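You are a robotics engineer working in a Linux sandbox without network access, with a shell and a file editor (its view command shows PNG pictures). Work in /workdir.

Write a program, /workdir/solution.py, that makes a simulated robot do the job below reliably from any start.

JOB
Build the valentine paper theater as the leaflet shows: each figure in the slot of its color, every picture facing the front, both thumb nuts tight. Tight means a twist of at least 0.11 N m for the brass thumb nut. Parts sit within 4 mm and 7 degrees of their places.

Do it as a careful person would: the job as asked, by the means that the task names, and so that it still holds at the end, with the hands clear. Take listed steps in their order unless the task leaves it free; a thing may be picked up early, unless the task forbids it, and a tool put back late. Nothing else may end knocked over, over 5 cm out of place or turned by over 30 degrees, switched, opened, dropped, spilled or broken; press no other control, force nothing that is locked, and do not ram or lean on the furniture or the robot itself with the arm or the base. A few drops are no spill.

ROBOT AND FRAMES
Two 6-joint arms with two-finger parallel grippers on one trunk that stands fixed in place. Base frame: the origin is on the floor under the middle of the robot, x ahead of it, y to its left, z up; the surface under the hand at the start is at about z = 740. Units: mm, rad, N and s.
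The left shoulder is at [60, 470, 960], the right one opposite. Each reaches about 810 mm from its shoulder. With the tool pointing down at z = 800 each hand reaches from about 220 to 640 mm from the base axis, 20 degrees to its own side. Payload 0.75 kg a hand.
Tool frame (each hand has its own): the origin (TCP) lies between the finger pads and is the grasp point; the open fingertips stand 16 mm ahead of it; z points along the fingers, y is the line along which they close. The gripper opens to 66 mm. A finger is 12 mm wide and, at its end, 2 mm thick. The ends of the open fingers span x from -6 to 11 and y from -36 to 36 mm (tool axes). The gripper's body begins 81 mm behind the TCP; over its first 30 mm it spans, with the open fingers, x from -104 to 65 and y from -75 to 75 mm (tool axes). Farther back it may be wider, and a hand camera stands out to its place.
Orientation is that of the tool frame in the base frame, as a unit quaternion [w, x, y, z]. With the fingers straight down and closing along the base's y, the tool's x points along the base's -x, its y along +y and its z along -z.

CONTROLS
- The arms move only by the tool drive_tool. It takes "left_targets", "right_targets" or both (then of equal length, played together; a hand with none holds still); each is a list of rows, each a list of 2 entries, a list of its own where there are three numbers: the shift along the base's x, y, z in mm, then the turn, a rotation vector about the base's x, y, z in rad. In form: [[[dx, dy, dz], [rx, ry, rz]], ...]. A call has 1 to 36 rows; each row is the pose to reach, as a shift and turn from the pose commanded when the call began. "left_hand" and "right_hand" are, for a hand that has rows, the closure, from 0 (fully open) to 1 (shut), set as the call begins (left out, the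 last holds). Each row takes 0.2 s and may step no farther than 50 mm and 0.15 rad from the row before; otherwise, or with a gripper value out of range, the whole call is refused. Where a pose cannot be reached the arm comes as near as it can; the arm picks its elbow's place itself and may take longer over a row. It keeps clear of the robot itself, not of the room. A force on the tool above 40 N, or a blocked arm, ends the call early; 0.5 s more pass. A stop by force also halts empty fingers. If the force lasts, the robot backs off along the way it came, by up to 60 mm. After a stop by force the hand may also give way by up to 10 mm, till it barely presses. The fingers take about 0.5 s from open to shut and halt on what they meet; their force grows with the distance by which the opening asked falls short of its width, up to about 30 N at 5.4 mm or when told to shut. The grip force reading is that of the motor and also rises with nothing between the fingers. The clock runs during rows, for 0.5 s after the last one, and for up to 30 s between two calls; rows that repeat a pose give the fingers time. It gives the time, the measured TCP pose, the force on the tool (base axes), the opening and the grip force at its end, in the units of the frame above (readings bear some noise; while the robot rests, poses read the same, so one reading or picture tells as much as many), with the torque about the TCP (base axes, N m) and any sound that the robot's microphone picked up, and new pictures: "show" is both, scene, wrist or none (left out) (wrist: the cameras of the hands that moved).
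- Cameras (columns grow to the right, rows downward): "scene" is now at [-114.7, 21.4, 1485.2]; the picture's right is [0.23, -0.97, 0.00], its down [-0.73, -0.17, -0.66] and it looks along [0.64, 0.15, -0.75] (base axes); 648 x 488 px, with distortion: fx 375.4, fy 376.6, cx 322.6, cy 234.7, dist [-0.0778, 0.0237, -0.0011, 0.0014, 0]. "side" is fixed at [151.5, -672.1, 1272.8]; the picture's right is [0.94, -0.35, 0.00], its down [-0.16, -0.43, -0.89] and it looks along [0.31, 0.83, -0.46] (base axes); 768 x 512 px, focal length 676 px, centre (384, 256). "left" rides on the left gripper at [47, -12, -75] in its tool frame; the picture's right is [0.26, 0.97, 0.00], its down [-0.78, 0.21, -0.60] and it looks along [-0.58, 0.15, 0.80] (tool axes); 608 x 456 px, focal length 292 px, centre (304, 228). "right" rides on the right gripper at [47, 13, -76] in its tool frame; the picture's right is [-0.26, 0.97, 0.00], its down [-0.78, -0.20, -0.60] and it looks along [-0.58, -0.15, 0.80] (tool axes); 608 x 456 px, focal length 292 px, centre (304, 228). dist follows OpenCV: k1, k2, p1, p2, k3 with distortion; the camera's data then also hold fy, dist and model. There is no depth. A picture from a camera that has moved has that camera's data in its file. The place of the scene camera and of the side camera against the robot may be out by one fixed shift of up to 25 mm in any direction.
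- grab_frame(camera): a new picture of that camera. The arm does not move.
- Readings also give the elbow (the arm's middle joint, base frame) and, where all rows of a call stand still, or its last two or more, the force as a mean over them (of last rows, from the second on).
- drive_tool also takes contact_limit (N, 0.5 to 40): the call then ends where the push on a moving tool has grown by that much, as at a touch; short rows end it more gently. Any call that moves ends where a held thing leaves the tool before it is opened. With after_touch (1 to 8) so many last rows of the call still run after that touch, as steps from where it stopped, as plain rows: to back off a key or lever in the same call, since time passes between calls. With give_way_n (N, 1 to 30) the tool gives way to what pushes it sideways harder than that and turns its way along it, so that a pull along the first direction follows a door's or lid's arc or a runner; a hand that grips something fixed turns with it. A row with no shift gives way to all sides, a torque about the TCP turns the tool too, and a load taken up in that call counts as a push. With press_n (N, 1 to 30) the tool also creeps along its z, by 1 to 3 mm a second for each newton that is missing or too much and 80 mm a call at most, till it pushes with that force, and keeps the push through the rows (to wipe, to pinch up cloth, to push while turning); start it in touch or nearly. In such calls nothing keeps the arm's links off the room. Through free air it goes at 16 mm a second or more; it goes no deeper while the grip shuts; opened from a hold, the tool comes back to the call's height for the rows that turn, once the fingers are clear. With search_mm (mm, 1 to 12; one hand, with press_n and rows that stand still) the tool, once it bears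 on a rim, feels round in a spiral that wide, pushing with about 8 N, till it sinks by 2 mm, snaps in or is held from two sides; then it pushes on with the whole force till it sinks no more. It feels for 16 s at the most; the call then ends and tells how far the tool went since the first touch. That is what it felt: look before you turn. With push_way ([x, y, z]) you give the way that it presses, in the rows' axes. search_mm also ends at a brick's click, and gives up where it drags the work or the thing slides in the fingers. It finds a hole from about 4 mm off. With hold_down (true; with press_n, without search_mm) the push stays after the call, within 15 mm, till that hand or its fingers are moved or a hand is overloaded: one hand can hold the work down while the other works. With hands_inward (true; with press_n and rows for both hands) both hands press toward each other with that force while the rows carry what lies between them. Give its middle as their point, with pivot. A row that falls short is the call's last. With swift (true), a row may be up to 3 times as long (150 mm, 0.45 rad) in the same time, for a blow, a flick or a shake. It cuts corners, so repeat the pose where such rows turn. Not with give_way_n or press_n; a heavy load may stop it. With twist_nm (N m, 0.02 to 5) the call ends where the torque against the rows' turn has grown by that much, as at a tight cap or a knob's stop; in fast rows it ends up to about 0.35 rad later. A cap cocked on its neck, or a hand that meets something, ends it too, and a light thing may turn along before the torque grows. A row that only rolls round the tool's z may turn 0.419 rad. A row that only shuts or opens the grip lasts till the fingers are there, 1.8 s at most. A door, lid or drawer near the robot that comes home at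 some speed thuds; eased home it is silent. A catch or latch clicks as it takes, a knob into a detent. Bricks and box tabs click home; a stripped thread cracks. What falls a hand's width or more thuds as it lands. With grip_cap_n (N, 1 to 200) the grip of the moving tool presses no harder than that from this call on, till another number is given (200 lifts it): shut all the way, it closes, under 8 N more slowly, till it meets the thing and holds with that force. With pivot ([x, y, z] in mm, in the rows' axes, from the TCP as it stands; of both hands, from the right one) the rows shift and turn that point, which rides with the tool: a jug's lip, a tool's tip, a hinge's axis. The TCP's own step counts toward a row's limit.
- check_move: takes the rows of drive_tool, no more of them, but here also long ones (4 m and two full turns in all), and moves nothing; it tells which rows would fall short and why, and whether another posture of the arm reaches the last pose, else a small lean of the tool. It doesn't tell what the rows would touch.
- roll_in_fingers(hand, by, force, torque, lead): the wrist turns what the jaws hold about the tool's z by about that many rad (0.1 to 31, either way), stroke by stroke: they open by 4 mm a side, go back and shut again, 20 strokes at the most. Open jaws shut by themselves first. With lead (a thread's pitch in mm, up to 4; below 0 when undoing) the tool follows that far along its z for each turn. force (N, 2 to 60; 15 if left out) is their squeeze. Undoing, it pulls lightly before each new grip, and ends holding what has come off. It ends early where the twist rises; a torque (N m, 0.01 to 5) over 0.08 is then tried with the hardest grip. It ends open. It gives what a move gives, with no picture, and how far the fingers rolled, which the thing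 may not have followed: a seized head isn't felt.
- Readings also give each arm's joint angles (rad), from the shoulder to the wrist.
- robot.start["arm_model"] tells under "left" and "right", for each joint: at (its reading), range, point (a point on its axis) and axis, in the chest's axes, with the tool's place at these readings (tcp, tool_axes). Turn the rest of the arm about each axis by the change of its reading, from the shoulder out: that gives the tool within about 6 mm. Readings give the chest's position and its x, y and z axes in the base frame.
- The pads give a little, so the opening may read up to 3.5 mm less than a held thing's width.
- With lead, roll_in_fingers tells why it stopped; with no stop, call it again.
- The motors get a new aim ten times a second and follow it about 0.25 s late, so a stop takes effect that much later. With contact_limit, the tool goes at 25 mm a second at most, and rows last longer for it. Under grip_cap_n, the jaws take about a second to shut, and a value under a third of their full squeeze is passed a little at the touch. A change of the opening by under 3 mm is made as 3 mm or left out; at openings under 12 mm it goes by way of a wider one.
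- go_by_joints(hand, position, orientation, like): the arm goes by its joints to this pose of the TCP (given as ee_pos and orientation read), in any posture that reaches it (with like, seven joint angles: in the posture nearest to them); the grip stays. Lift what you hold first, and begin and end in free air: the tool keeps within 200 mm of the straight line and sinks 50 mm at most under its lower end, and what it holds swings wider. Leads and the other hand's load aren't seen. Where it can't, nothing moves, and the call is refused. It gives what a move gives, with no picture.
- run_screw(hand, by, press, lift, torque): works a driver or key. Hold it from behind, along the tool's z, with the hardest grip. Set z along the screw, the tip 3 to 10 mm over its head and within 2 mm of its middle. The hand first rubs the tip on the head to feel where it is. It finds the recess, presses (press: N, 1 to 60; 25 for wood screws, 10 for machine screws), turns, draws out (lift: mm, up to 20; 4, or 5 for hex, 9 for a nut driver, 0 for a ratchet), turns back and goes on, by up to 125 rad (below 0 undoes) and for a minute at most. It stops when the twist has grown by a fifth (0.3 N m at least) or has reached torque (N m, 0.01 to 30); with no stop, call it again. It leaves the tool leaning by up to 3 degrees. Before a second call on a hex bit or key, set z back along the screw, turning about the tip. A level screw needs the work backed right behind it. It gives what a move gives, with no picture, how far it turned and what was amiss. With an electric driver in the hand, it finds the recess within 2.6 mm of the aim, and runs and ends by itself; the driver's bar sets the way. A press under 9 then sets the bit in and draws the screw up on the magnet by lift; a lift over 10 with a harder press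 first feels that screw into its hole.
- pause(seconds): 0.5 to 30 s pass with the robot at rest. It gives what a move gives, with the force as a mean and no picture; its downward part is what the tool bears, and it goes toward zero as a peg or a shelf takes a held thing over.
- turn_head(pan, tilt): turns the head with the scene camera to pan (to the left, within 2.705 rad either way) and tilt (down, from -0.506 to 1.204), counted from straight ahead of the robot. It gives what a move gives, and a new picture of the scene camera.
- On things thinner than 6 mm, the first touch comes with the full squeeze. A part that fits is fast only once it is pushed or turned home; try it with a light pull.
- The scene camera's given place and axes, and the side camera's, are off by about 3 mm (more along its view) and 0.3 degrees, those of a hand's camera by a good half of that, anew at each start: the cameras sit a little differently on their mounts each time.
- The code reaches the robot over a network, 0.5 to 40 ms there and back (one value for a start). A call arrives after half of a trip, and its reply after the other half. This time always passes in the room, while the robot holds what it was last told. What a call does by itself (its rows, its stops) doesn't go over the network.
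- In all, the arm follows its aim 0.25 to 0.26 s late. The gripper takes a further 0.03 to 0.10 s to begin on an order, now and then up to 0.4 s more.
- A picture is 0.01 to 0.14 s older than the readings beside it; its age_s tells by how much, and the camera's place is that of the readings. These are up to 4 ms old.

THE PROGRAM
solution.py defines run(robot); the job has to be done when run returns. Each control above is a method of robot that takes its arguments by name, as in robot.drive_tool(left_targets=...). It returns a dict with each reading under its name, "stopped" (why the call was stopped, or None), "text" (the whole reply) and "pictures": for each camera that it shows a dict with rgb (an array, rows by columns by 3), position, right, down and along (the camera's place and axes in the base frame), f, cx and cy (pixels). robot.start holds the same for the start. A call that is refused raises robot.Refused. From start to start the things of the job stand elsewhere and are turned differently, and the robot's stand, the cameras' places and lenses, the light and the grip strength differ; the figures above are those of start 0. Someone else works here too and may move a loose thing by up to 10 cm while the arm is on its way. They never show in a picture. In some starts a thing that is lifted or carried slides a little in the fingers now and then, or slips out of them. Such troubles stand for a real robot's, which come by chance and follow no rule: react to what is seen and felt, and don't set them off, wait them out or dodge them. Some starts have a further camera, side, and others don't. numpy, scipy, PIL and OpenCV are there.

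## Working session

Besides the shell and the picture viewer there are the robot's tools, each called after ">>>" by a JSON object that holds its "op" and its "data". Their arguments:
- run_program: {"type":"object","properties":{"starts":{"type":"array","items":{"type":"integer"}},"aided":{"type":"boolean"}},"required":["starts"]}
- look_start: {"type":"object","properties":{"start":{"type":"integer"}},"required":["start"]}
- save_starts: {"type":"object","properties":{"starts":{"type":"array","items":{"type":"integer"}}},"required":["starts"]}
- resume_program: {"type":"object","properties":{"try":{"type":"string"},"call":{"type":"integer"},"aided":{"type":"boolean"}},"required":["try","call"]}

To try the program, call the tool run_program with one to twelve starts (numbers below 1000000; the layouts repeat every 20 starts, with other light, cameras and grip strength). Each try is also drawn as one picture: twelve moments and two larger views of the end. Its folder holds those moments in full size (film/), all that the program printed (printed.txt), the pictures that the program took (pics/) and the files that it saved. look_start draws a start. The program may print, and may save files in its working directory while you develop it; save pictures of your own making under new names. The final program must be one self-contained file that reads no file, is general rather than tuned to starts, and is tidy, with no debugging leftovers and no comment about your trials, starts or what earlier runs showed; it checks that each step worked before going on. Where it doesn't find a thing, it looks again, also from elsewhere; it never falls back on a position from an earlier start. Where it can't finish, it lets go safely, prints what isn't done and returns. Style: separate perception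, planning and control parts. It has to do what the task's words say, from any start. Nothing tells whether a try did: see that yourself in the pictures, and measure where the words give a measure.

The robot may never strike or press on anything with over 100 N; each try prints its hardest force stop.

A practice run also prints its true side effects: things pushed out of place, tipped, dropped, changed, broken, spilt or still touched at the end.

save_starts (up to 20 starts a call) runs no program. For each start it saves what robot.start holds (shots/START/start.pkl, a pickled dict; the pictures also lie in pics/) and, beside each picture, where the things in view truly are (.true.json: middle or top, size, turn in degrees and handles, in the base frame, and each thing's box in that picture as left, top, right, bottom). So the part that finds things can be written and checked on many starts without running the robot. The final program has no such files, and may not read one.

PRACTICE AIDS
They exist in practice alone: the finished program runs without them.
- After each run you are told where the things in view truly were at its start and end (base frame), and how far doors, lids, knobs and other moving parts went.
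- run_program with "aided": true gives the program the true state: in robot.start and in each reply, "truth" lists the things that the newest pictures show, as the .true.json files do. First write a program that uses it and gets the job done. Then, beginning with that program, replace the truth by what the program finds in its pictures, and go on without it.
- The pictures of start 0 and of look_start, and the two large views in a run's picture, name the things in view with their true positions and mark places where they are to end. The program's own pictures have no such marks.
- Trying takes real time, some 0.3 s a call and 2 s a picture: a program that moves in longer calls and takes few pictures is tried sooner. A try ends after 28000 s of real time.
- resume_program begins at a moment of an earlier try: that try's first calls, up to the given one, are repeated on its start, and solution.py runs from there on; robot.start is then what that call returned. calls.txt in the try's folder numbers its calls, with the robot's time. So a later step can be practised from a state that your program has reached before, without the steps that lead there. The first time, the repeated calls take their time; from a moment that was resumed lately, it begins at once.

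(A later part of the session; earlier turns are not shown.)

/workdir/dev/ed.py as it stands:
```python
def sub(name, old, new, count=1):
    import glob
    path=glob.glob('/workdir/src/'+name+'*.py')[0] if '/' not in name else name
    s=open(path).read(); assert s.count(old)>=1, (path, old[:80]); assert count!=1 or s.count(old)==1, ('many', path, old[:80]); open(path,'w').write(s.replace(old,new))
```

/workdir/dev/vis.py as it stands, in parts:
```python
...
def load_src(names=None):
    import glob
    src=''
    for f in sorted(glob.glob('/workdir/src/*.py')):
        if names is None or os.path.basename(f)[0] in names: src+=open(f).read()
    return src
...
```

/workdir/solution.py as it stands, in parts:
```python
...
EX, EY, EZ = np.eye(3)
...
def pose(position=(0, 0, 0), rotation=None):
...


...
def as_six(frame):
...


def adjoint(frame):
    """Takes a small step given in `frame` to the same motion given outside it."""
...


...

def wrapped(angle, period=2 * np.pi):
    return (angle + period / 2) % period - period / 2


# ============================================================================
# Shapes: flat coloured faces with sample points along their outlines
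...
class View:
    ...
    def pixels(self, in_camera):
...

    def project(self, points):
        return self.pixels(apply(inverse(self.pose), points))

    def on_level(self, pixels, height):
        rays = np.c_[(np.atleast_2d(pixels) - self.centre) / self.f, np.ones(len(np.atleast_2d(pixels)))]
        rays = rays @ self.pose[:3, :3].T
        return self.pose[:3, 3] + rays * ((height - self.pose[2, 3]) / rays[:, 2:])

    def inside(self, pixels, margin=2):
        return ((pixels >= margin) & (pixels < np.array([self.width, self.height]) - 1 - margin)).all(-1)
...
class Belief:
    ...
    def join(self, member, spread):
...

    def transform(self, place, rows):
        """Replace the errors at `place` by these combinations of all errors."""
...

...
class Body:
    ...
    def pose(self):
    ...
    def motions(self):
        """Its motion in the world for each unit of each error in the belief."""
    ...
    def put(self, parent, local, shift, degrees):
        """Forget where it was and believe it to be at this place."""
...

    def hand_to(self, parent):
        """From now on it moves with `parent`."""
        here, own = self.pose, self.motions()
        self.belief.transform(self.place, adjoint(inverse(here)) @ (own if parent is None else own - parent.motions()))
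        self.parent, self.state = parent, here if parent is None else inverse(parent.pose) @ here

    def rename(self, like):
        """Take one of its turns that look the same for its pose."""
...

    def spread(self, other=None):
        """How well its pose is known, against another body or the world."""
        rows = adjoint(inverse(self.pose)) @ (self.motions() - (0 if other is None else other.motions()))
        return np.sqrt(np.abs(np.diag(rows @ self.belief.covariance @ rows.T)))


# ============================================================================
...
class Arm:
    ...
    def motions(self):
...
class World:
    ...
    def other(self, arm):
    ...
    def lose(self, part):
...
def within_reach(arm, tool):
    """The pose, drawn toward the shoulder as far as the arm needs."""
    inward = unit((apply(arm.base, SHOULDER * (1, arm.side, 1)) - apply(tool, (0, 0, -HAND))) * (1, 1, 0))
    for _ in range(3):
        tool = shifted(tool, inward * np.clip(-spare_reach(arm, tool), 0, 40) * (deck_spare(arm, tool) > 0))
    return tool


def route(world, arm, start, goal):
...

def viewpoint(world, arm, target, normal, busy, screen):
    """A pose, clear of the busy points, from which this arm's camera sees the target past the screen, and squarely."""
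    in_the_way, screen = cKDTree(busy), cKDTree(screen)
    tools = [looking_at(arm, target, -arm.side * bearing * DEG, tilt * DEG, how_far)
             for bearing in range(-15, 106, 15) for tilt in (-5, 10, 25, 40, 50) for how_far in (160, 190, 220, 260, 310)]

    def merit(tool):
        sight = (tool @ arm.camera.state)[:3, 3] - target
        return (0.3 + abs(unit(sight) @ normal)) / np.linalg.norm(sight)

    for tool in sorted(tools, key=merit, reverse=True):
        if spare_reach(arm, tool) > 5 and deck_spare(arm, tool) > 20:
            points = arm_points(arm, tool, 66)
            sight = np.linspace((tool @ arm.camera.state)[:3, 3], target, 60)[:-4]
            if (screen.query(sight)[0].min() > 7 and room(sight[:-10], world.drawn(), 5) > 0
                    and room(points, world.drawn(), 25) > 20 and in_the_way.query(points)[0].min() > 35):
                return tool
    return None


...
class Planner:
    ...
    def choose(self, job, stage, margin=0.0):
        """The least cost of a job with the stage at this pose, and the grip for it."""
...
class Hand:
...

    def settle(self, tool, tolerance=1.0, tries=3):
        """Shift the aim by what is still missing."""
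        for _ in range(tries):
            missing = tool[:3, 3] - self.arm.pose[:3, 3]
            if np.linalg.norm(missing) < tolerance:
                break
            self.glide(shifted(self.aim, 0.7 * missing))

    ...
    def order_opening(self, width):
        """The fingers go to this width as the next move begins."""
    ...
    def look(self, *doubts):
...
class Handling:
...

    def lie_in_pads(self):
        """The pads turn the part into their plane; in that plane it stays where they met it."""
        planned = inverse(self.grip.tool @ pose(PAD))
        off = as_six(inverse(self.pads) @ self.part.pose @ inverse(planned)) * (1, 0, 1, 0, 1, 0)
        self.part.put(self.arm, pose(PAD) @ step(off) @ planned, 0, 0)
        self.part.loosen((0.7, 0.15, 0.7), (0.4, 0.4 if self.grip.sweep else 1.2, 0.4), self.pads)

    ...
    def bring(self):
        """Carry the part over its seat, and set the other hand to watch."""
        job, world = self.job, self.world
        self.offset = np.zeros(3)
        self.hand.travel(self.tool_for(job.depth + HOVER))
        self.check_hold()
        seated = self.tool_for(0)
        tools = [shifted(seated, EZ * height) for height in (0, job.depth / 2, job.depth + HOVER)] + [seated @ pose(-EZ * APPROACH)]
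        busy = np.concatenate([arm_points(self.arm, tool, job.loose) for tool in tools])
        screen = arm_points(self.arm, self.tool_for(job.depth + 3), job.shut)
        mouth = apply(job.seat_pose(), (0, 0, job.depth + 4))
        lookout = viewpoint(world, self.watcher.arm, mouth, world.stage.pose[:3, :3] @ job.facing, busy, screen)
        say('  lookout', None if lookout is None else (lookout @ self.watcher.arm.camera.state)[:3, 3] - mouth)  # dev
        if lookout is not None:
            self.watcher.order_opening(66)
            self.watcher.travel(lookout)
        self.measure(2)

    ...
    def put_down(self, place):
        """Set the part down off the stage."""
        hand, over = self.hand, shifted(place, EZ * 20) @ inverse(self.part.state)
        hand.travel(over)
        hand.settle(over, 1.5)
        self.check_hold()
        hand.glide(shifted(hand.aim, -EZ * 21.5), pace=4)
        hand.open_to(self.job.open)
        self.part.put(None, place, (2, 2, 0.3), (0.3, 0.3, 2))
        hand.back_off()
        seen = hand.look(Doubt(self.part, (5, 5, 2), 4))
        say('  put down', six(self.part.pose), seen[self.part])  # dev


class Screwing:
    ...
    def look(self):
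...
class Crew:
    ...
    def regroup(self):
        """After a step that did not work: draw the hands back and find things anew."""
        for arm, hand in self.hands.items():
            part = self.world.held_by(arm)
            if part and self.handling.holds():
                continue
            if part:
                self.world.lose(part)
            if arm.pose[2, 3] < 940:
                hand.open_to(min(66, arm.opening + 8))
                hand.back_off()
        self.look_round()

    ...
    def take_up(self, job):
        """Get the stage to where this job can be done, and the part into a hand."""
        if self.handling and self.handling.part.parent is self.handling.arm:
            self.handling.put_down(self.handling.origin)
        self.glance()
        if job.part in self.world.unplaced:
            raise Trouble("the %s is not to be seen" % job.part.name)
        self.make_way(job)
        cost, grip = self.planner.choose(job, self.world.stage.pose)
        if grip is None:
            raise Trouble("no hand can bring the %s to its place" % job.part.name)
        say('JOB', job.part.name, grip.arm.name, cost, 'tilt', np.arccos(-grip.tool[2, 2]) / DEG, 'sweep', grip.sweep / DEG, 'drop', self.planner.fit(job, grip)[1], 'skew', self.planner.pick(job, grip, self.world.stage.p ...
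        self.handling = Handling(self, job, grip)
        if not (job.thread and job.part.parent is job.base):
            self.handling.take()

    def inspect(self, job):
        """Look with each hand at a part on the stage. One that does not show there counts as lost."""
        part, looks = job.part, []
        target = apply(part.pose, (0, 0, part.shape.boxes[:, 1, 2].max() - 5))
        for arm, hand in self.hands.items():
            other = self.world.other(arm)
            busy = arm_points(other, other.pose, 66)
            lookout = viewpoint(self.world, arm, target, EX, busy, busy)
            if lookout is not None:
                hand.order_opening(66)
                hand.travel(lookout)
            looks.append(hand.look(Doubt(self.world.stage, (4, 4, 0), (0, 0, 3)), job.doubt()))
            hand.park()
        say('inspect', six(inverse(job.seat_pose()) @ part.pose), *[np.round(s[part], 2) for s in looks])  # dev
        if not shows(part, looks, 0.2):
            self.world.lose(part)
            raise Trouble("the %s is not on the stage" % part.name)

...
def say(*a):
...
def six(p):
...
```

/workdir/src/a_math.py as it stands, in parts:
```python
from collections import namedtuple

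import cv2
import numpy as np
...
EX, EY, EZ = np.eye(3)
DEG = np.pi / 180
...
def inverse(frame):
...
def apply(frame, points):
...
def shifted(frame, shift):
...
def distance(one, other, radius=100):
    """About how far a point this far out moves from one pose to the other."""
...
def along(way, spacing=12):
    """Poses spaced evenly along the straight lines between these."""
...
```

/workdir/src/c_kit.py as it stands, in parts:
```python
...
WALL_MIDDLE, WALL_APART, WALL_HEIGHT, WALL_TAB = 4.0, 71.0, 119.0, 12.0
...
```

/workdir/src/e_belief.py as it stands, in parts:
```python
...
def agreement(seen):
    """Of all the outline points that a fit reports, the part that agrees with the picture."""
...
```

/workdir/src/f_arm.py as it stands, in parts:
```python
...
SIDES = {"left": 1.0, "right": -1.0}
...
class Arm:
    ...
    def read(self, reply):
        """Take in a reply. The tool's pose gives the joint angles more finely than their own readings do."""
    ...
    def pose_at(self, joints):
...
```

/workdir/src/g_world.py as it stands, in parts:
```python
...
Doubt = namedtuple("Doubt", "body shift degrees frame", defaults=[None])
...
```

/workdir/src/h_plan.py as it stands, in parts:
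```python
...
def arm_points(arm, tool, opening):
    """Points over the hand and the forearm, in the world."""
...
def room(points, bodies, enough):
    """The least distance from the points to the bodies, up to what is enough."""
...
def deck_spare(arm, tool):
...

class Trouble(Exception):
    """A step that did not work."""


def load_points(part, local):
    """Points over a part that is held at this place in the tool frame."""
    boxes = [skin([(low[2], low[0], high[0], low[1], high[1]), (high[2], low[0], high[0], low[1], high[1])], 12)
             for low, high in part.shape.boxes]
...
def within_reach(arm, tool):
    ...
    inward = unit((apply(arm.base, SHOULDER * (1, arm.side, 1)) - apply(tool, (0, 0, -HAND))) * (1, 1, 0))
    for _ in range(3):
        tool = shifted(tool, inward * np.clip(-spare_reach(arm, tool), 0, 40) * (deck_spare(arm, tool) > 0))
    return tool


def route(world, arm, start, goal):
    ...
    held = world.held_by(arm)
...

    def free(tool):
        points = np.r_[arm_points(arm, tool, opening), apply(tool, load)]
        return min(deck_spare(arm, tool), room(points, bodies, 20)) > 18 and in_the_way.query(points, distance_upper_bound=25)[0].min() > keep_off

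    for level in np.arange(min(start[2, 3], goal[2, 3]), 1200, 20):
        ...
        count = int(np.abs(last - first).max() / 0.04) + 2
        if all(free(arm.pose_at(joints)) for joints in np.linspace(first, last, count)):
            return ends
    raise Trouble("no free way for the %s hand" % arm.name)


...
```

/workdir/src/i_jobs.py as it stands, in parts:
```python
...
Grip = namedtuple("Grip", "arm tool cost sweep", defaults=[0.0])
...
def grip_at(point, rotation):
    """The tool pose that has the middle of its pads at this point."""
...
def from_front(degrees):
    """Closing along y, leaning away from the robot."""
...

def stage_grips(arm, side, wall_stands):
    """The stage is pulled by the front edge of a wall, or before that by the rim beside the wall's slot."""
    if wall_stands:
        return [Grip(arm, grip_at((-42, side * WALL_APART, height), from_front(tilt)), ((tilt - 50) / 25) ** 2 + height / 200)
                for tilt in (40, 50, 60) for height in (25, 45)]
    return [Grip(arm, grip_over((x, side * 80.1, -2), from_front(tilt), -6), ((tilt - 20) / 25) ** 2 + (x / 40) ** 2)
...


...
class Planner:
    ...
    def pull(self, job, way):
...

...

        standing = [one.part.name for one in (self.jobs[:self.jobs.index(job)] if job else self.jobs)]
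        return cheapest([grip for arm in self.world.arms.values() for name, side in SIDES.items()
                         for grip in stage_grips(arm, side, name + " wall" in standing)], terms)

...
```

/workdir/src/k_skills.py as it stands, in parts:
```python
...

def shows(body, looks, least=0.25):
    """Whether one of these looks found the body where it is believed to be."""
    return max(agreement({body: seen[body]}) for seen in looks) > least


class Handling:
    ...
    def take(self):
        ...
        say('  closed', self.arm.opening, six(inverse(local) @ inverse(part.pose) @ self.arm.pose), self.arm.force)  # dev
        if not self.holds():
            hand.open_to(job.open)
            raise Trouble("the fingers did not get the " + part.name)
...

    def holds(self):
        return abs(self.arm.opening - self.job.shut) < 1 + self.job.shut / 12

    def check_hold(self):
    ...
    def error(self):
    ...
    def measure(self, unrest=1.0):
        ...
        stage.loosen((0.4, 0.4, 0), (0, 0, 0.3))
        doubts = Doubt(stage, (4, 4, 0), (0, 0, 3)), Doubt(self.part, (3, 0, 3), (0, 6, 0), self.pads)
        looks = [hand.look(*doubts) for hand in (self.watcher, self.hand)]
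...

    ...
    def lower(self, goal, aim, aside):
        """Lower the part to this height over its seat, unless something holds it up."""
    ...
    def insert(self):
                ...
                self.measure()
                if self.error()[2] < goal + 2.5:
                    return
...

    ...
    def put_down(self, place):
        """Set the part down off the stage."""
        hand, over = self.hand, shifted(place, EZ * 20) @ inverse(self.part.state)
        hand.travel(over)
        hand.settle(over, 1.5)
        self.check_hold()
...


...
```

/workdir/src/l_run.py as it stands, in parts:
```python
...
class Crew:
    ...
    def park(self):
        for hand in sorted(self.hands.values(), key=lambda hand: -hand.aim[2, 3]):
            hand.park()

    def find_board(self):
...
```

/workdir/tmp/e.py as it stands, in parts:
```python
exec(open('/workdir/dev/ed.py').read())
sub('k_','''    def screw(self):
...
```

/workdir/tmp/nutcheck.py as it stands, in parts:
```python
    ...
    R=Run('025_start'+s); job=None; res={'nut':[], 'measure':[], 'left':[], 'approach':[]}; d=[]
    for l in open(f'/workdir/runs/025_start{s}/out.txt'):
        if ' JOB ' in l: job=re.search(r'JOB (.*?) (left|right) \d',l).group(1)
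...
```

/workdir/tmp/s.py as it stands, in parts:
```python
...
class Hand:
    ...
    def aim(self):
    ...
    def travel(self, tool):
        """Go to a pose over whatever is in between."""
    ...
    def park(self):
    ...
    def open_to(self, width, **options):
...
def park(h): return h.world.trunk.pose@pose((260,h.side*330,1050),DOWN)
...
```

```bash
cd /workdir; cat > tmp/ed1.py <<'E'
exec(open('dev/ed.py').read())
# A
sub('k_','''def shows(body, looks, least=0.25):
    """Whether one of these looks found the body where it is believed to be."""
    return max(agreement({body: seen[body]}) for seen in looks) > least
''','''def shows(body, looks, least=0.25):
    """Whether one of these looks found the body where it is believed to be. Shiny things match more by chance."""
    return max(agreement({body: seen[body]}) for seen in looks) > max(least, 0.34 * body.shape.shiny)
''')
sub('k_','Doubt(self.part, (3, 0, 3), (0, 6, 0), self.pads)','Doubt(self.part, (3, 0, 3), (0, 6 * tilt, 0), self.pads)')
# B
sub('k_','''        if not self.holds():
            hand.open_to(job.open)''','''        if not self.holds(slack=16 * abs(skew) * DEG):
            hand.open_to(job.open)''')
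sub('k_','''    def holds(self):
        return abs(self.arm.opening - self.job.shut) < 1 + self.job.shut / 12
''','''    def holds(self, slack=0.0):
        tolerance = 1 + self.job.shut / 12
        return -tolerance < self.arm.opening - self.job.shut < tolerance + slack
''')
# C
sub('i_','''def stage_grips(arm, side, wall_stands):
    """The stage is pulled by the front edge of a wall, or before that by the rim beside the wall's slot."""
    if wall_stands:
        return [Grip(arm, grip_at((-42, side * WALL_APART, height), from_front(tilt)), ((tilt - 50) / 25) ** 2 + height / 200)
''','''def stage_grips(arm, name, standing):
    """The stage is pulled by the front edge of a wall, or before that by the rim beside the wall's slot."""
    side, front = SIDES[name], -45.5 if "red flat" in standing else -42
    if name + " wall" in standing:
        return [Grip(arm, grip_at((front, side * WALL_APART, height), from_front(tilt)), ((tilt - 50) / 25) ** 2 + height / 200)
''')
sub('i_','''for arm in self.world.arms.values() for name, side in SIDES.items()
                         for grip in stage_grips(arm, side, name + " wall" in standing)], terms)''','''for arm in self.world.arms.values() for name in SIDES
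                         for grip in stage_grips(arm, name, standing)], terms)''')
sub('l_','''        for _ in range(3):
            pull = distance(self.world.stage.pose, home) > 10 and''','''        for tolerance in (10, 30, 30):
            pull = distance(self.world.stage.pose, home) > tolerance and''')
# D
sub('k_','if self.error()[2] < goal + 2.5:','if self.error()[2] < goal + (2.5 if job.thread else 4.5):')
# E
sub('h_','''class Trouble(Exception):
    """A step that did not work."""
''','''class Trouble(Exception):
    """A step that did not work."""


class NoWay(Trouble):
    """A move that was not begun, since something is in its way."""
''')
sub('h_','''    def free(tool):
        points = np.r_[arm_points(arm, tool, opening), apply(tool, load)]
        return min(deck_spare(arm, tool), room(points, bodies, 20)) > 18 and in_the_way.query(points, distance_upper_bound=25)[0].min() > keep_off
''','''    def free(tool, obstacles, gap):
        points = np.r_[arm_points(arm, tool, opening), apply(tool, load)]
        return room(points, obstacles, 20) > 18 and in_the_way.query(points, distance_upper_bound=25)[0].min() > gap
''')
sub('h_','''        if all(free(arm.pose_at(joints)) for joints in np.linspace(first, last, count)):
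            return ends
    raise Trouble("no free way for the %s hand" % arm.name)''','''        swing = (arm.pose_at(joints) for joints in np.linspace(first, last, count))
        if (all(deck_spare(arm, tool) > 18 and free(tool, bodies, keep_off) for tool in swing)
                and all(free(tool, [], keep_off / 2) for tool in along([start, ends[0]], 20) + along([ends[1], goal], 20))):
            return ends
    raise NoWay("no free way for the %s hand" % arm.name)''')
sub('l_','''        for hand in sorted(self.hands.values(), key=lambda hand: -hand.aim[2, 3]):
            hand.park()
''','''        upper, lower = sorted(self.hands.values(), key=lambda hand: -hand.aim[2, 3])
        with suppress(NoWay):
            upper.park()
        lower.park()
        upper.park()
''')
sub('a_','from collections import namedtuple\n','from collections import namedtuple\nfrom contextlib import suppress\n')
sub('k_','''        hand, over = self.hand, shifted(place, EZ * 20) @ inverse(self.part.state)
        hand.travel(over)''','''        hand, over = self.hand, shifted(place, EZ * 20) @ inverse(self.part.state)
        self.watcher.park()
        hand.travel(over)''')
E
python3 tmp/ed1.py; cat dev/fake.py; cat src/b_shape.py
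```

```text
"""python dev/fake.py LAYOUT [events]: run solution.py on a crude stand-in robot. events: dict as text."""
import sys,os,runpy,copy
exec(open('/workdir/dev/lay.py').read())
K=int(sys.argv[1]); EV=eval(sys.argv[2]) if len(sys.argv)>2 else {}
rng=np.random.default_rng(EV.get('seed',K))
class Fake:
    class Refused(Exception): pass
    def __init__(s):
        s.w,b,T,st=layout(K%20); w=s.w; s.t=0; s.jobs={j.part:j for j in leaflet(w)}; s.lag=Lag(); s.A={}; s.warned=set(); s.calls=0
        for n,a in w.arms.items():
            a.state[3:9]=rng.normal(size=6)*np.array([15,12,12,45,30,45])*1e-3; a.state[:3]=rng.normal(size=3)*2
            s.A[n]=dict(cmd=a.reading.copy(),q=a.joints.copy(),cq=a.joints.copy(),way=np.zeros(6),open=66.,held=None,twist=0.,wind=0.)
        s.cams={n:given_pose(p) for n,p in st['pictures'].items()}; s.lens={n:{k:p[k] for k in('f','cx','cy')} for n,p in st['pictures'].items()}
        s.size={n:p['rgb'].shape for n,p in st['pictures'].items()}; s.mount={n:a.camera.state.copy() for n,a in w.arms.items()}
        for a in w.arms.values(): a.camera.state=a.camera.state@step(rng.normal(size=6)*six_spreads(1,0.15))
        s.headtrue=w.trunk.pose@shifted(s.cams['scene'],rng.normal(size=3)*10); s.engaged={}; s.thread={}; s.tight={}; s.lifts={}
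        for j in list(s.jobs.values())[:eval(os.environ.get('SPAN','0,99'))[0]]: j.part.put(j.base,j.seat_on_base,0,0)
        s.start=s.reply(); s.start['pictures']={n:s.picture(n) for n in('scene','left','right')}
    def picture(s,n):
        w=s.w; drawn=w.drawn(); given=s.cams['scene'] if n=='scene' else chain(w.arms[n].side,s.A[n]['q'])[0]@s.mount[n]
        if n!='scene':
            for f,side in zip(w.fingers,(1,-1)): f.put(w.arms[n],pose((0,side*s.A[n]['open']/2,0)),0,0)
            drawn=drawn+w.fingers
        v=View(dict(rgb=np.zeros(s.size[n],np.uint8),**s.lens[n]),Cam(s.headtrue if n=='scene' else w.arms[n].camera.pose))
        v.f*=2; v.centre=v.centre*2+0.5; v.width*=2; v.height*=2
        d=Drawing(v,drawn); im=cv2.resize(d.colours.astype(np.float32)[d.face],None,fx=.5,fy=.5,interpolation=cv2.INTER_AREA)
        im=np.clip(cv2.GaussianBlur(im,(0,0),0.6)+rng.normal(size=im.shape)*2,0,255).astype(np.uint8)
        return dict(rgb=im,position=given[:3,3],right=given[:3,0],down=given[:3,1],along=given[:3,2],**s.lens[n])
    def reply(s,text=''):
        r=dict(stopped=None,text=text,time=s.t,pictures={}); s.calls+=1
        for n,A in s.A.items():
            p=chain(SIDES[n],A['q'])[0]; x,y,z,ww=Rotation.from_matrix(p[:3,:3]).as_quat()
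            r.update({n+'_ee_pos':p[:3,3].round(1),n+'_orientation':[ww,x,y,z],n+'_joint angles':np.insert(A['q'],2,0).round(3),n+'_gripper_width':A['open'],n+'_force':[0,0,0],n+'_ft_torque':np.array([0,0,A['twist']+rng.normal()*0.025])})
        return r
    def grab_frame(s,camera): return dict(pictures={camera:s.picture(camera)})
    def turn_head(s,pan,tilt): return dict(s.reply(),pictures={'scene':s.picture('scene')})
    def go_by_joints(s,hand,position,orientation,like):
        ww,x,y,z=orientation; s.row(hand,pose(position,Rotation.from_quat([x,y,z,ww]).as_matrix())); s.t+=2; return s.reply()
    def setq(s,n,q):
        a=s.w.arms[n]; s.A[n]['q']=a.joints=q; a.weight=weight_on(a.side,q); a.posed=None
    def force_pose(s,n,tool): s.setq(n,s.w.arms[n].joints_to_reach(tool))
    def warn(s,*a):
        if a[:3] not in s.warned: s.warned.add(a[:3]); print('  FAKE call',s.calls,*a,flush=True)
    def row(s,n,cmd):
        A,w=s.A[n],s.w; a=w.arms[n]; before=a.pose; cq=joints_for(a.side,cmd)
        if np.linalg.norm(cmd[:3,3]-cmd[:3,2]*HAND-SHOULDER*(1,a.side,1))>605.5 or (cq<JOINT_LOW).any() or (cq>JOINT_HIGH).any(): s.warn('REACH',n,s.calls,cq); return False
        if np.abs(cq-A['cq']).max()>0.7: s.warn('JUMP',n,s.calls,cq-A['cq'])
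        moved=np.abs(cq-A['cq']).max()>1e-6
        A['way']=np.clip(A['way']+(cq-A['cq'])/0.004,-1,1); A['cq'],A['cmd']=cq,cmd
        if moved:
            wt=weight_on(a.side,cq); jit=rng.normal(size=6)*0.0006; s.setq(n,np.clip(A['q'],cq+s.lag.of(wt,np.ones(6))+jit,cq+s.lag.of(wt,-np.ones(6))+jit))
        p=A['held']; A['twist']=0.
        if p is w.stage:
            S=a.pose@A['rel']; w.stage.state=pose((*S[:2,3],STAGE_TOP),turn(EZ*heading(S)))
            if not Planner.stands_free(Planner,w.stage.pose,[w.board]+[q for q in w.parts.values() if q.parent is None],0): s.warn('STAGE HITS','','')
        elif p is not None and p in s.thread:
            d=-heading(a.pose@inverse(before)); j=s.jobs[p]; A['twist']=0.07
            s.thread[p]-=d/2/np.pi
            if s.thread[p]<0: A['wind']=min(A['wind']-s.thread[p]*2*np.pi*0.76,0.42); s.thread[p]=0; A['twist']+=A['wind']; s.tight[p.name]=round(A['wind'],2)
            p.state=j.seat_on_base@pose(EZ*s.thread[p])
            off=np.linalg.norm((apply(a.pose,PAD)-p.pose[:3,3])[:2])
            if off>7: s.warn('NUT OFF',n,'',off)
        elif p is not None:
            j=s.jobs[p]; like=min((pose(rotation=turn(EZ*2*np.pi*k/j.turns)) for k in range(j.turns)),key=lambda l:apart(p.pose@l,j.seat_pose())[1]); E=inverse(j.seat_pose())@p.pose@like; e=E[:3,3]
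            if np.linalg.norm(e[:2])<10 and e[2]<j.depth:
                if not s.engaged.get(p) and np.abs(e[:2]).max()<(1.5 if j.turns>1 else 0.7): s.engaged[p]=True
                fix=np.r_[-e[:2],max(0,j.thread-e[2])] if s.engaged.get(p) else EZ*(j.depth-e[2])
                s.force_pose(n,shifted(a.pose,j.seat_pose()[:3,:3]@fix))
            elif e[2]>j.depth+3 or np.linalg.norm(e[:2])>10: s.engaged[p]=False
            if p.name in EV.get('slide',{}) and p.pose[2,3]>A['z0']+20: p.state=pose(PAD)@step(np.array(EV['slide'].pop(p.name))*(1,1,1,DEG,DEG,DEG))@pose(-PAD)@p.state; s.warn('SLIDE',p.name,'')
            if p.name in EV.get('drop',{}) and p.pose[2,3]>A['z0']+20:
                s.warn('DROP',p.name,''); A['held']=None; A['open']=0.; p.put(None,eval(EV['drop'].pop(p.name)),0,0)
        for name in list(EV.get('move',{})):
            b=w.stage if name=='stage' else w.parts[name]
            if np.linalg.norm(b.pose[:3,3]-a.pose[:3,3])<EV['move'][name][3]:
                x,y,yaw,_=EV['move'].pop(name); b.state=shifted(turned(b.state,EZ*yaw*DEG),(x,y,0)); s.warn('MOVE',name,'')
        pts=arm_points(a,a.pose,A['open']); carried=A['held'] if A['held'] is not w.stage and A['held'] not in s.thread else None
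        for b in w.drawn():
            if b is not A['held'] and not (A['held'] is w.stage and b.rides_on(w.stage)):
                r=room(pts,[b],1)
                if r<-1 and not (b is w.stage and A['open']<17 and r>-7): s.warn('TOUCH',n,b.name,round(r,1))
                if carried and not s.engaged.get(carried) and carried.pose[2,3]>A['z0']+16 and room(load_points(carried,carried.pose),[b],1)<-2 and apart(carried.pose,s.jobs[carried].seat_pose())[0]>s.jobs[carried].depth+3: s.warn('LOAD',carried.name,b.name)
        o=w.other(a); d=cKDTree(arm_points(o,o.pose,s.A[o.name]['open'])).query(pts,distance_upper_bound=12)[0].min()
        if d<10: s.warn('ARMS','','',d)
        return True
    def grip(s,n,width):
        A,w=s.A[n],s.w; a=w.arms[n]; p=A['held']
        if p is not None and width>A['open']:
            A['held']=None; A['wind']=0
            if p is not w.stage and p not in s.thread:
                j=s.jobs[p]
                if s.engaged.get(p): p.put(j.base,j.seat_on_base@pose(EZ*(j.thread or EV.get('stuck',{}).pop(p.name,0))),0,0); s.thread.update({p:6.2} if j.thread else {})
                else: p.put(None,p.pose,0,0); print('  FAKE let go',p.name,six(p.pose))
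        if A['held'] is None and width<A['open']:
            line=apply(a.pose,[PAD+EY*y+(dx,0,dz) for y in np.arange(-A['open']/2,A['open']/2,0.5) for dx,dz in((0,0),(0,4),(0,7.5))])
            for p in list(w.parts.values())[::-1]+[w.stage]:
                if room(line,[p],1)<0.3 and width<1:
                    j=s.jobs.get(p); by_stage=p is w.stage or (p.name.endswith('wall') and p.parent is w.stage and a.pose[2,3]<850)
                    A['open']=11.3 if by_stage else j.shut; A['held']=w.stage if by_stage else p; A['z0']=p.pose[2,3]; A['rel']=inverse(a.pose)@w.stage.pose
                    if not by_stage and p not in s.thread:
                        L=inverse(a.pose)@p.pose; ax=min([x*sg for x in np.eye(3) for sg in(1,-1)] if not j.thread else [turn(EZ*k*np.pi/90)[0] for k in range(180)],key=lambda x:-(L[:3,:3]@x)[1]); d=L[:3,:3]@ax
                        L=pose(PAD,turn(np.cross(d,EY)))@pose(-PAD)@L; L[1,3]=0; s.engaged[p]=p.parent is not None; p.put(a,L,0,0)
                    return
        if A['held'] is None: A['open']=width
    def drive_tool(s,**kw):
        text=''
        for n,A in s.A.items():
            if n+'_targets' not in kw: continue
            rows=kw[n+'_targets']; assert 1<=len(rows)<=36; base=A['cmd'].copy(); last=base; p=A['held']
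            if p is not None and p is not s.w.stage and s.jobs[p].thread and s.engaged.get(p) and p not in s.thread and abs(rows[-1][1][2])>0.1:
                s.thread[p]=6.2; p.put(s.jobs[p].base,s.jobs[p].seat_on_base@pose(EZ*6.2),0,0)
            if n+'_hand' in kw: s.grip(n,66*(1-kw[n+'_hand']))
            for sh,rv in rows:
                c=pose(base[:3,3]+sh,turn(np.array(rv))@base[:3,:3]); d=apart(last,c); last=c; assert d[0]<=50 and d[1]<=0.15,d
                s.t+=0.2
                if not s.row(n,c): text='out of reach'; break
        s.t+=0.5; return s.reply(text)
d=f'/workdir/tmp/fake{K}'+os.environ.get('TAG',''); os.makedirs(d,exist_ok=True); os.chdir(d)
F=Fake(); g=runpy.run_path('/workdir/solution.py'); g['run'](F)
print('layout',K,'calls',F.calls,'time',round(F.t),'not seated:',[p.name for p,j in F.jobs.items() if p.parent is not j.base or not j.sits()],F.tight,'stage',six(F.w.stage.pose),'cpu',round(time.process_time()))
import resource;print('rss',resource.getrusage(0).ru_maxrss//1024)
# ============================================================================
# Shapes: flat coloured faces with sample points along their outlines
# ============================================================================

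class Shape:
    SPACING = 1.5

    def __init__(self, shiny=False):
        self.shiny = shiny
        self.faces = []
        self.samples = []
        self.boxes = []

    def face(self, corners, colour, layer=0, edges=True):
        """Add a face, its corners counter-clockwise from outside. Higher layers are painted on top."""
        corners = np.asarray(corners, float)
        following = np.roll(corners, -1, 0)
        normal = unit(np.cross(corners, following).sum(0))
        for k, (a, b) in enumerate(zip(corners, following)):
            length = np.linalg.norm(b - a)
            if length < 0.5 or not (edges[k] if isinstance(edges, list) else edges):
                continue
            count = max(1, int(length / self.SPACING))
            points = a + (np.arange(count)[:, None] + 0.5) / count * (b - a)
            rest = np.r_[np.cross(normal, (b - a) / length), (b - a) / length, len(self.faces)]
            self.samples.append(np.c_[points, np.tile(rest, (count, 1))])
        self.faces.append((corners, normal, np.array(colour, float), layer))
        return self

    def prism(self, outline, axis, low, high, sides, low_colour=None, high_colour=None, smooth=False):
        """Add an outline, given in the two axes that follow `axis`, drawn out from low to high."""
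        outline = counter_clockwise(outline)
        lower, upper = lift(outline, axis, low), lift(outline, axis, high)
        self.face(upper, sides if high_colour is None else high_colour)
        self.face(lower[::-1], sides if low_colour is None else low_colour)
        for k in range(len(outline)):
            n = (k + 1) % len(outline)
            self.face([lower[k], lower[n], upper[n], upper[k]], sides, edges=[True, not smooth] * 2)
        self.boxes.append((lower.min(0), upper.max(0)))
        return self

    def box(self, centre, size, low, high, sides, top=None):
        return self.prism(rectangle(centre, size), 2, low, high, sides, None, top)

    def paint(self, outline, level, colour, layer=1, axis=2, facing=1):
        return self.face(lift(counter_clockwise(outline)[::facing], axis, level), colour, layer)

    def finish(self, sharp=None):
        """`sharp` tells which outline points are known well enough to be fitted."""
        self.samples = np.concatenate(self.samples + [np.zeros((0, 10))])
        if sharp is not None:
            self.samples = self.samples[sharp(self.samples[:, :3])]
        self.corners = np.concatenate([face[0] for face in self.faces])
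        self.starts = np.cumsum([0] + [len(face[0]) for face in self.faces])
        self.normals = np.array([face[1] for face in self.faces])
        self.colours = np.array([face[2] for face in self.faces])
        self.boxes = np.array(self.boxes, float).reshape(-1, 2, 3)
        return self


def counter_clockwise(outline):
    outline = np.asarray(outline, float)
    following = np.roll(outline, -1, 0)
    return outline if (outline[:, 0] * following[:, 1] - outline[:, 1] * following[:, 0]).sum() > 0 else outline[::-1]


def lift(outline, axis, level):
    return np.roll(np.c_[outline, np.full(len(outline), float(level))], axis + 1, 1)


def rectangle(centre, size):
    return np.array(centre, float) + np.array([[-1, -1], [1, -1], [1, 1], [-1, 1]]) * np.array(size) / 2


def circle(centre, diameter, count=20):
    angles = np.arange(count) * 2 * np.pi / count
    return np.array(centre, float) + diameter / 2 * np.c_[np.cos(angles), np.sin(angles)]


def arc(centre, radius, first, last):
    angles = np.linspace(first, last, 8)[:-1] * DEG
    return list(np.array(centre, float) + radius * np.c_[np.cos(angles), np.sin(angles)])


def mirrored(half):
    return list(half) + [(-y, z) for y, z in half[::-1] if y != 0]
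```

```bash
cd /workdir; for r in 023_start106 023_start118 018_start18; do echo == $r; grep -n -B6 -A2 -i "leaves\|slipped\|left the" runs/$r/out.txt | cut -c1-260 | head -24; done; grep -c JOB runs/02[2-5]*/out.txt | tr '\n' ' ' | sed 's/runs\///g; s/\/out.txt//g'; echo; cat runs/*/out.txt | grep -c JOB
```

```text
== 023_start106
15-18    candidate right nut 0.92 1.4 [-130.2  135.3  748.     0.     0.     0. ]
16-18    candidate right nut 0.37 0.37 [-62. 252. 748.   0.   0.   0.]
17-18    candidate right nut 0.37 0.37 [ -70. -254.  748.    0.    0.    0.]
18-20   approach roof [493.     0.77] 0.75
19-22   approach roof [455.     0.75] 0.78
20-24   closed 42.9 [-0.9  1.5  0.3 -0.3 -0.1 -0.2] [-2.6 -3.1  2.9]
21:25 TEXT ['stopped in row 6 (right hand): the held thing left the tool; the commanded pose is now the measured one']
22:25 STOP right stopped in row 6 (right hand): the held thing left the tool; the commanded pose is now the measured one time: 45.4
23-left_ee_pos: [255.0, 347.4, 1047.6]
24-left_orientation: [0.017, -0.036, 0.999, 0.021]
25-left_force: [1.4, -0.6, 0.8]
26-left_ft_torque: [0.04, 0.08, -0.05]
27-left_gripper_width: 65.9
28-left_grip_force: 0.1
29-left_joint angles: [0.606, -0.428, 0.0, 2.033, -0.052, 1.534, 0.681]
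30-left_elbow: [2.0, 510.2, 
31:26 TROUBLE the right arm stopped: stopped in row 6 (right hand): the held thing left the tool; the commanded pose is now the measured one
32-30    stage 0.82 [ 40.8  -0.1 764.   -0.    0.    0. ]
33-30    candidate roof 0.8 1.56 [-91.9  -1.4 755.1  -1.9   0.8 164.9]
== 023_start118
15-18    candidate right nut 0.95 1.36 [-113.1  144.3  748.     0.     0.     0. ]
16-18    candidate right nut 0.43 1.0 [-132.6 -167.3  748.     0.     0.     0. ]
17-18    candidate right nut 0.42 0.42 [-214.  122.  740.    0.    0.    0.]
18-20   approach roof [507.     0.72] 0.78
19-22   approach roof [496.    0.7] 0.78
20-24   closed 42.9 [-0.3 -0.3  0.   0.1 -0.3 -0.1] [-0.8  1.8  3.5]
21:25 TEXT ['stopped in row 7 (left hand): the held thing left the tool; the commanded pose is now the measured one']
22:25 STOP left stopped in row 7 (left hand): the held thing left the tool; the commanded pose is now the measured one time: 45.5
23-left_ee_pos: [309.4, -21.2, 810.3]
24-left_orientation: [0.147, -0.002, 0.989, -0.004]
25-left_force: [1.7, -4.1, 0.7]
26-left_ft_torque: [0.08, 0.02, -0.04]
27-left_gripper_width: 0.0
28-left_grip_force: 17.1
29-left_joint angles: [1.199, 0.789, 0.0, 1.222, -0.318, 1.037, 1.351]
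30-left_elbow: [153.0, 232.9,
31:26 TROUBLE the left arm stopped: stopped in row 7 (left hand): the held thing left the tool; the commanded pose is now the measured one
32-30    stage 0.83 [ 41.   -0.1 764.    0.    0.   -0. ]
33-30    candidate roof 0.82 1.6 [-101.3    0.7  755.    -0.3   -1.3    0. ]
== 018_start18
43-103    turned [ 49.31 -71.43 911.46] F [-4.7 -3.4  0.3] Tz -0.39 lag6 0.01 22.4 None [([456.0, -28.0, 893.0], -91.0, 0, 883.0), ([456.0, -100.0, 897.0], 0.0, 0, 891.0), ([451.0, -27.0, 756.0], -90.0, 0, 748.0)]
44-104    turned [ 43.28 -71.99 911.35] F [ 4.6  6.3 -0.3] Tz 0.06 lag6 -0.0 22.0 None [([456.0, -31.0, 895.0], -91.0, 2, 883.0), ([455.0, -104.0, 897.0], -7.0, 2, 891.0), ([451.0, -27.0, 756.0], -90.0, 0, 748.0)]
45-110 closed [ 44.34 -69.71 912.38] F [-9.2 -8.7 -0.6] Tz -0.04 lag6 0.01 22.6 None [([456.0, -27.0, 894.0], -91.0, 0, 884.0), ([455.0, -100.0, 898.0], -8.0, 0, 892.0), ([451.0, -27.0, 756.0], -90.0, 0, 748.0)]
46-111    turned [ 43.95 -64.58 912.76] F [-0.2  3.2  0.9] Tz -0.34 lag6 0.01 22.6 None [([522.0, -77.0, 895.0], -168.0, 1, 884.0), ([451.0, -92.0, 899.0], -86.0, 1, 892.0), ([521.0, -69.0, 756.0], -168.0, 0, 748.0)]
47-112    turned [ 44.04 -72.81 912.71] F [ 3.   2.8 -2.3] Tz -0.36 lag6 0.01 23.2 None [([520.0, -112.0, 894.0], 165.0, 1, 884.0), ([450.0, -94.0, 898.0], -113.0, 1, 892.0), ([523.0, -105.0, 756.0], 166.0, 0, 748.0)]
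48-117 closed [ 44.62 -70.06 912.98] F [ 3.9  2.  -1.4] Tz -0.13 lag6 0.01 17.2 None [([522.0, -105.0, 894.0], 165.0, 1, 883.0), ([452.0, -87.0, 898.0], -114.0, 1, 892.0), ([523.0, -105.0, 756.0], 166.0, 0, 748.0)]
49:118    turned [ 46.56 -70.9  913.07] F [1.  1.4 1.3] Tz 0.09 lag6 0.0 0.0 stopped in row 5 (right hand): the held thing left the tool; the commanded pose is now the measured one [([523.0, -105.0, 894.0], 161.0, 1, 883.0), ([455.0, -82.0, 898.0], -126.0, 1, 
50-119    turned [ 44.85 -73.56 912.03] F [ 6.1  5.  -0.3] Tz -0.05 lag6 0.01 0.0 None [([524.0, -107.0, 893.0], 161.0, 0, 883.0), ([455.0, -84.0, 897.0], -126.0, 0, 891.0), ([526.0, -104.0, 756.0], 161.0, 0, 748.0)]
022_start1:11 022_start18:14 023_start101:2 023_start102:2 023_start104:2 023_start105:2 023_start106:2 023_start107:2 023_start109:2 023_start110:2 023_start111:2 023_start115:2 023_start117:2 023_start118:2 024_start118:0 025_start100:15 025_start101:15 025_start102:15 025_start103:15 025_start105:17 025_start106:20 025_start107:18 025_start109:15 025_start112:19 025_start114:14 025_start117:24 025_start118:15 
251
```

```bash
cd /workdir; cat > tmp/ed2.py <<'E'
exec(open('dev/ed.py').read())
sub('h_','''def viewpoint(world, arm, target, normal, busy, screen):
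    """A pose, clear of the busy points, from which this arm's camera sees the target past the screen, and squarely."""''',
'''def viewpoints(world, arm, target, normal, busy, screen):
    """Poses, clear of the busy points, from which this arm's camera sees the target past the screen, the squarest first."""''')
sub('h_','''                return tool
    return None
''','''                yield tool
''')
sub('j_','''    def settle(self''','''    def watch(self, target, normal, busy, screen):
        """Go to the best place to look at a target from, if there is one."""
        for tool in islice(viewpoints(self.world, self.arm, target, normal, busy, screen), 6):
            say('  lookout', (tool @ self.arm.camera.state)[:3, 3] - target)  # dev
            self.order_opening(66)
            with suppress(NoWay):
                return self.travel(tool)

    def settle(self''')
sub('a_','from contextlib import suppress\n','from contextlib import suppress\nfrom itertools import islice\n')
sub('k_','''        lookout = viewpoint(world, self.watcher.arm, mouth, world.stage.pose[:3, :3] @ job.facing, busy, screen)
        say('  lookout', None if lookout is None else (lookout @ self.watcher.arm.camera.state)[:3, 3] - mouth)  # dev
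        if lookout is not None:
            self.watcher.order_opening(66)
            self.watcher.travel(lookout)
''','''        self.watcher.watch(mouth, world.stage.pose[:3, :3] @ job.facing, busy, screen)
''')
sub('l_','''            lookout = viewpoint(self.world, arm, target, EX, busy, busy)
            if lookout is not None:
                hand.order_opening(66)
                hand.travel(lookout)
''','''            hand.watch(target, EX, busy, busy)
''')
sub('k_','''    def lie_in_pads(self):''','''    def note_loss(self):
        """The part has left the fingers. Right over its seat or its stand it may have dropped in, which a look will tell."""
        job, part = self.job, self.part
        if np.linalg.norm(self.error()[:2]) < 4:
            part.put(job.base, job.seat_on_base @ pose(EZ * job.thread), *job.play)
        elif job.turns == 1 and np.linalg.norm((part.pose - self.origin)[:2, 3]) < 8:
            part.put(None, self.origin, 0.5, 1.5)
        else:
            self.world.lose(part)

    def lie_in_pads(self):''')
sub('l_','''                self.world.lose(part)
            if arm.pose''','''                self.handling.note_loss()
            if arm.pose''')
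# tidy
sub('a_','''

def wrapped(angle, period=2 * np.pi):
    return (angle + period / 2) % period - period / 2
''','')
sub('e_','''    def hand_to(self, parent):
        """From now on it moves with `parent`."""
        here, own = self.pose, self.motions()
        self.belief.transform(self.place, adjoint(inverse(here)) @ (own if parent is None else own - parent.motions()))
        self.parent, self.state = parent, here if parent is None else inverse(parent.pose) @ here

''','')
sub('e_','''
    def spread(self, other=None):
        """How well its pose is known, against another body or the world."""
        rows = adjoint(inverse(self.pose)) @ (self.motions() - (0 if other is None else other.motions()))
        return np.sqrt(np.abs(np.diag(rows @ self.belief.covariance @ rows.T)))
''','')
sub('d_','''    def on_level(self, pixels, height):
        rays = np.c_[(np.atleast_2d(pixels) - self.centre) / self.f, np.ones(len(np.atleast_2d(pixels)))]
        rays = rays @ self.pose[:3, :3].T
        return self.pose[:3, 3] + rays * ((height - self.pose[2, 3]) / rays[:, 2:])

''','')
sub('d_','''    def project(self, points):
        return self.pixels(apply(inverse(self.pose), points))

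''','''    def project(self, points):  # dev
        return self.pixels(apply(inverse(self.pose), points))  # dev
  # dev
''')
sub('l_','cost, grip = self.planner.choose(job, self.world.stage.pose)','grip = self.planner.choose(job, self.world.stage.pose)[1]')
sub('l_',"grip.arm.name, cost, 'tilt'","grip.arm.name, self.planner.choose(job, self.world.stage.pose)[0], 'tilt'")
sub('k_','''        seen = hand.look(Doubt(self.part, (5, 5, 2), 4))
        say('  put down', six(self.part.pose), seen[self.part])  # dev''','''        hand.look(Doubt(self.part, (5, 5, 2), 4))
        say('  put down', six(self.part.pose))  # dev''')
E
python3 tmp/ed2.py
cat > dev/final.py <<'E'
"""Build the final solution.py: src/*.py without the dev lines."""
import glob,re,sys,ast
parts=[''.join(l for l in open(f) if not l.rstrip().endswith('# dev')).strip('\n') for f in sorted(glob.glob('/workdir/src/*.py'))]
text='\n\n\n'.join(parts)+'\n'
text=re.sub(r'\n{4,}','\n\n\n',text)
out=sys.argv[1] if len(sys.argv)>1 else '/workdir/solution.py'
open(out,'w').write(text); tree=ast.parse(text)
words=re.findall(r'\w+',text)
names={n.name for n in ast.walk(tree) if isinstance(n,(ast.FunctionDef,ast.ClassDef))}|{n.id for n in ast.walk(tree) if isinstance(n,ast.Name) and isinstance(n.ctx,ast.Store)}|{n.attr for n in ast.walk(tree) if isinstance(n,ast.Attribute) and isinstance(n.ctx,ast.Store)}|{a.arg for n in ast.walk(tree) if isinstance(n,ast.arguments) for a in n.args}
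print('used once:',sorted(n for n in names if words.count(n)<2))
print('lines',text.count('\n'),'over 130:',sum(len(l)>130 for l in text.split('\n')),'over 120:',sum(len(l)>120 for l in text.split('\n')), 'say' in words, 'six(' in text.replace('as_six(',''))
E
python3 dev/final.py tmp/final.py; python3 -m pyflakes tmp/final.py 2>&1 | head; grep -n "viewpoint(" dev/*.py src/*.py
```

```text
used once: []
lines 2200 over 130: 12 over 120: 52 False False
python3.13: No module named pyflakes
dev/e12.py:16:    T=viewpoint(w,o.arm,apply(mouth(),(0,0,0)),np.concatenate([hand_points(a,at(0,0,z),30) for z in(-10,12,60)]),EX); o.travel(T)
dev/e9.py:11:    T=viewpoint(w,o.arm,apply(mouth(),(0,0,watch)),np.concatenate([hand_points(a,at(0,0,z),20) for z in(-depth,12,60)]),normal); o.travel(T)
dev/proto.py:11:    T=viewpoint(w,o.arm,apply(mouth(),(0,0,watch)),np.concatenate([hand_points(a,at(0,0,z),20) for z in(-depth,12,60)]),normal); T is None or o.travel(T)
dev/proto.py:42:    T=viewpoint(w,o.arm,apply(mouth(),(0,-s*25,10)),np.concatenate([hand_points(a,at(0,0,z),20) for z in(-120,-60,12,60)]),unit((1,s*1.0,0))); o.travel(T)
```

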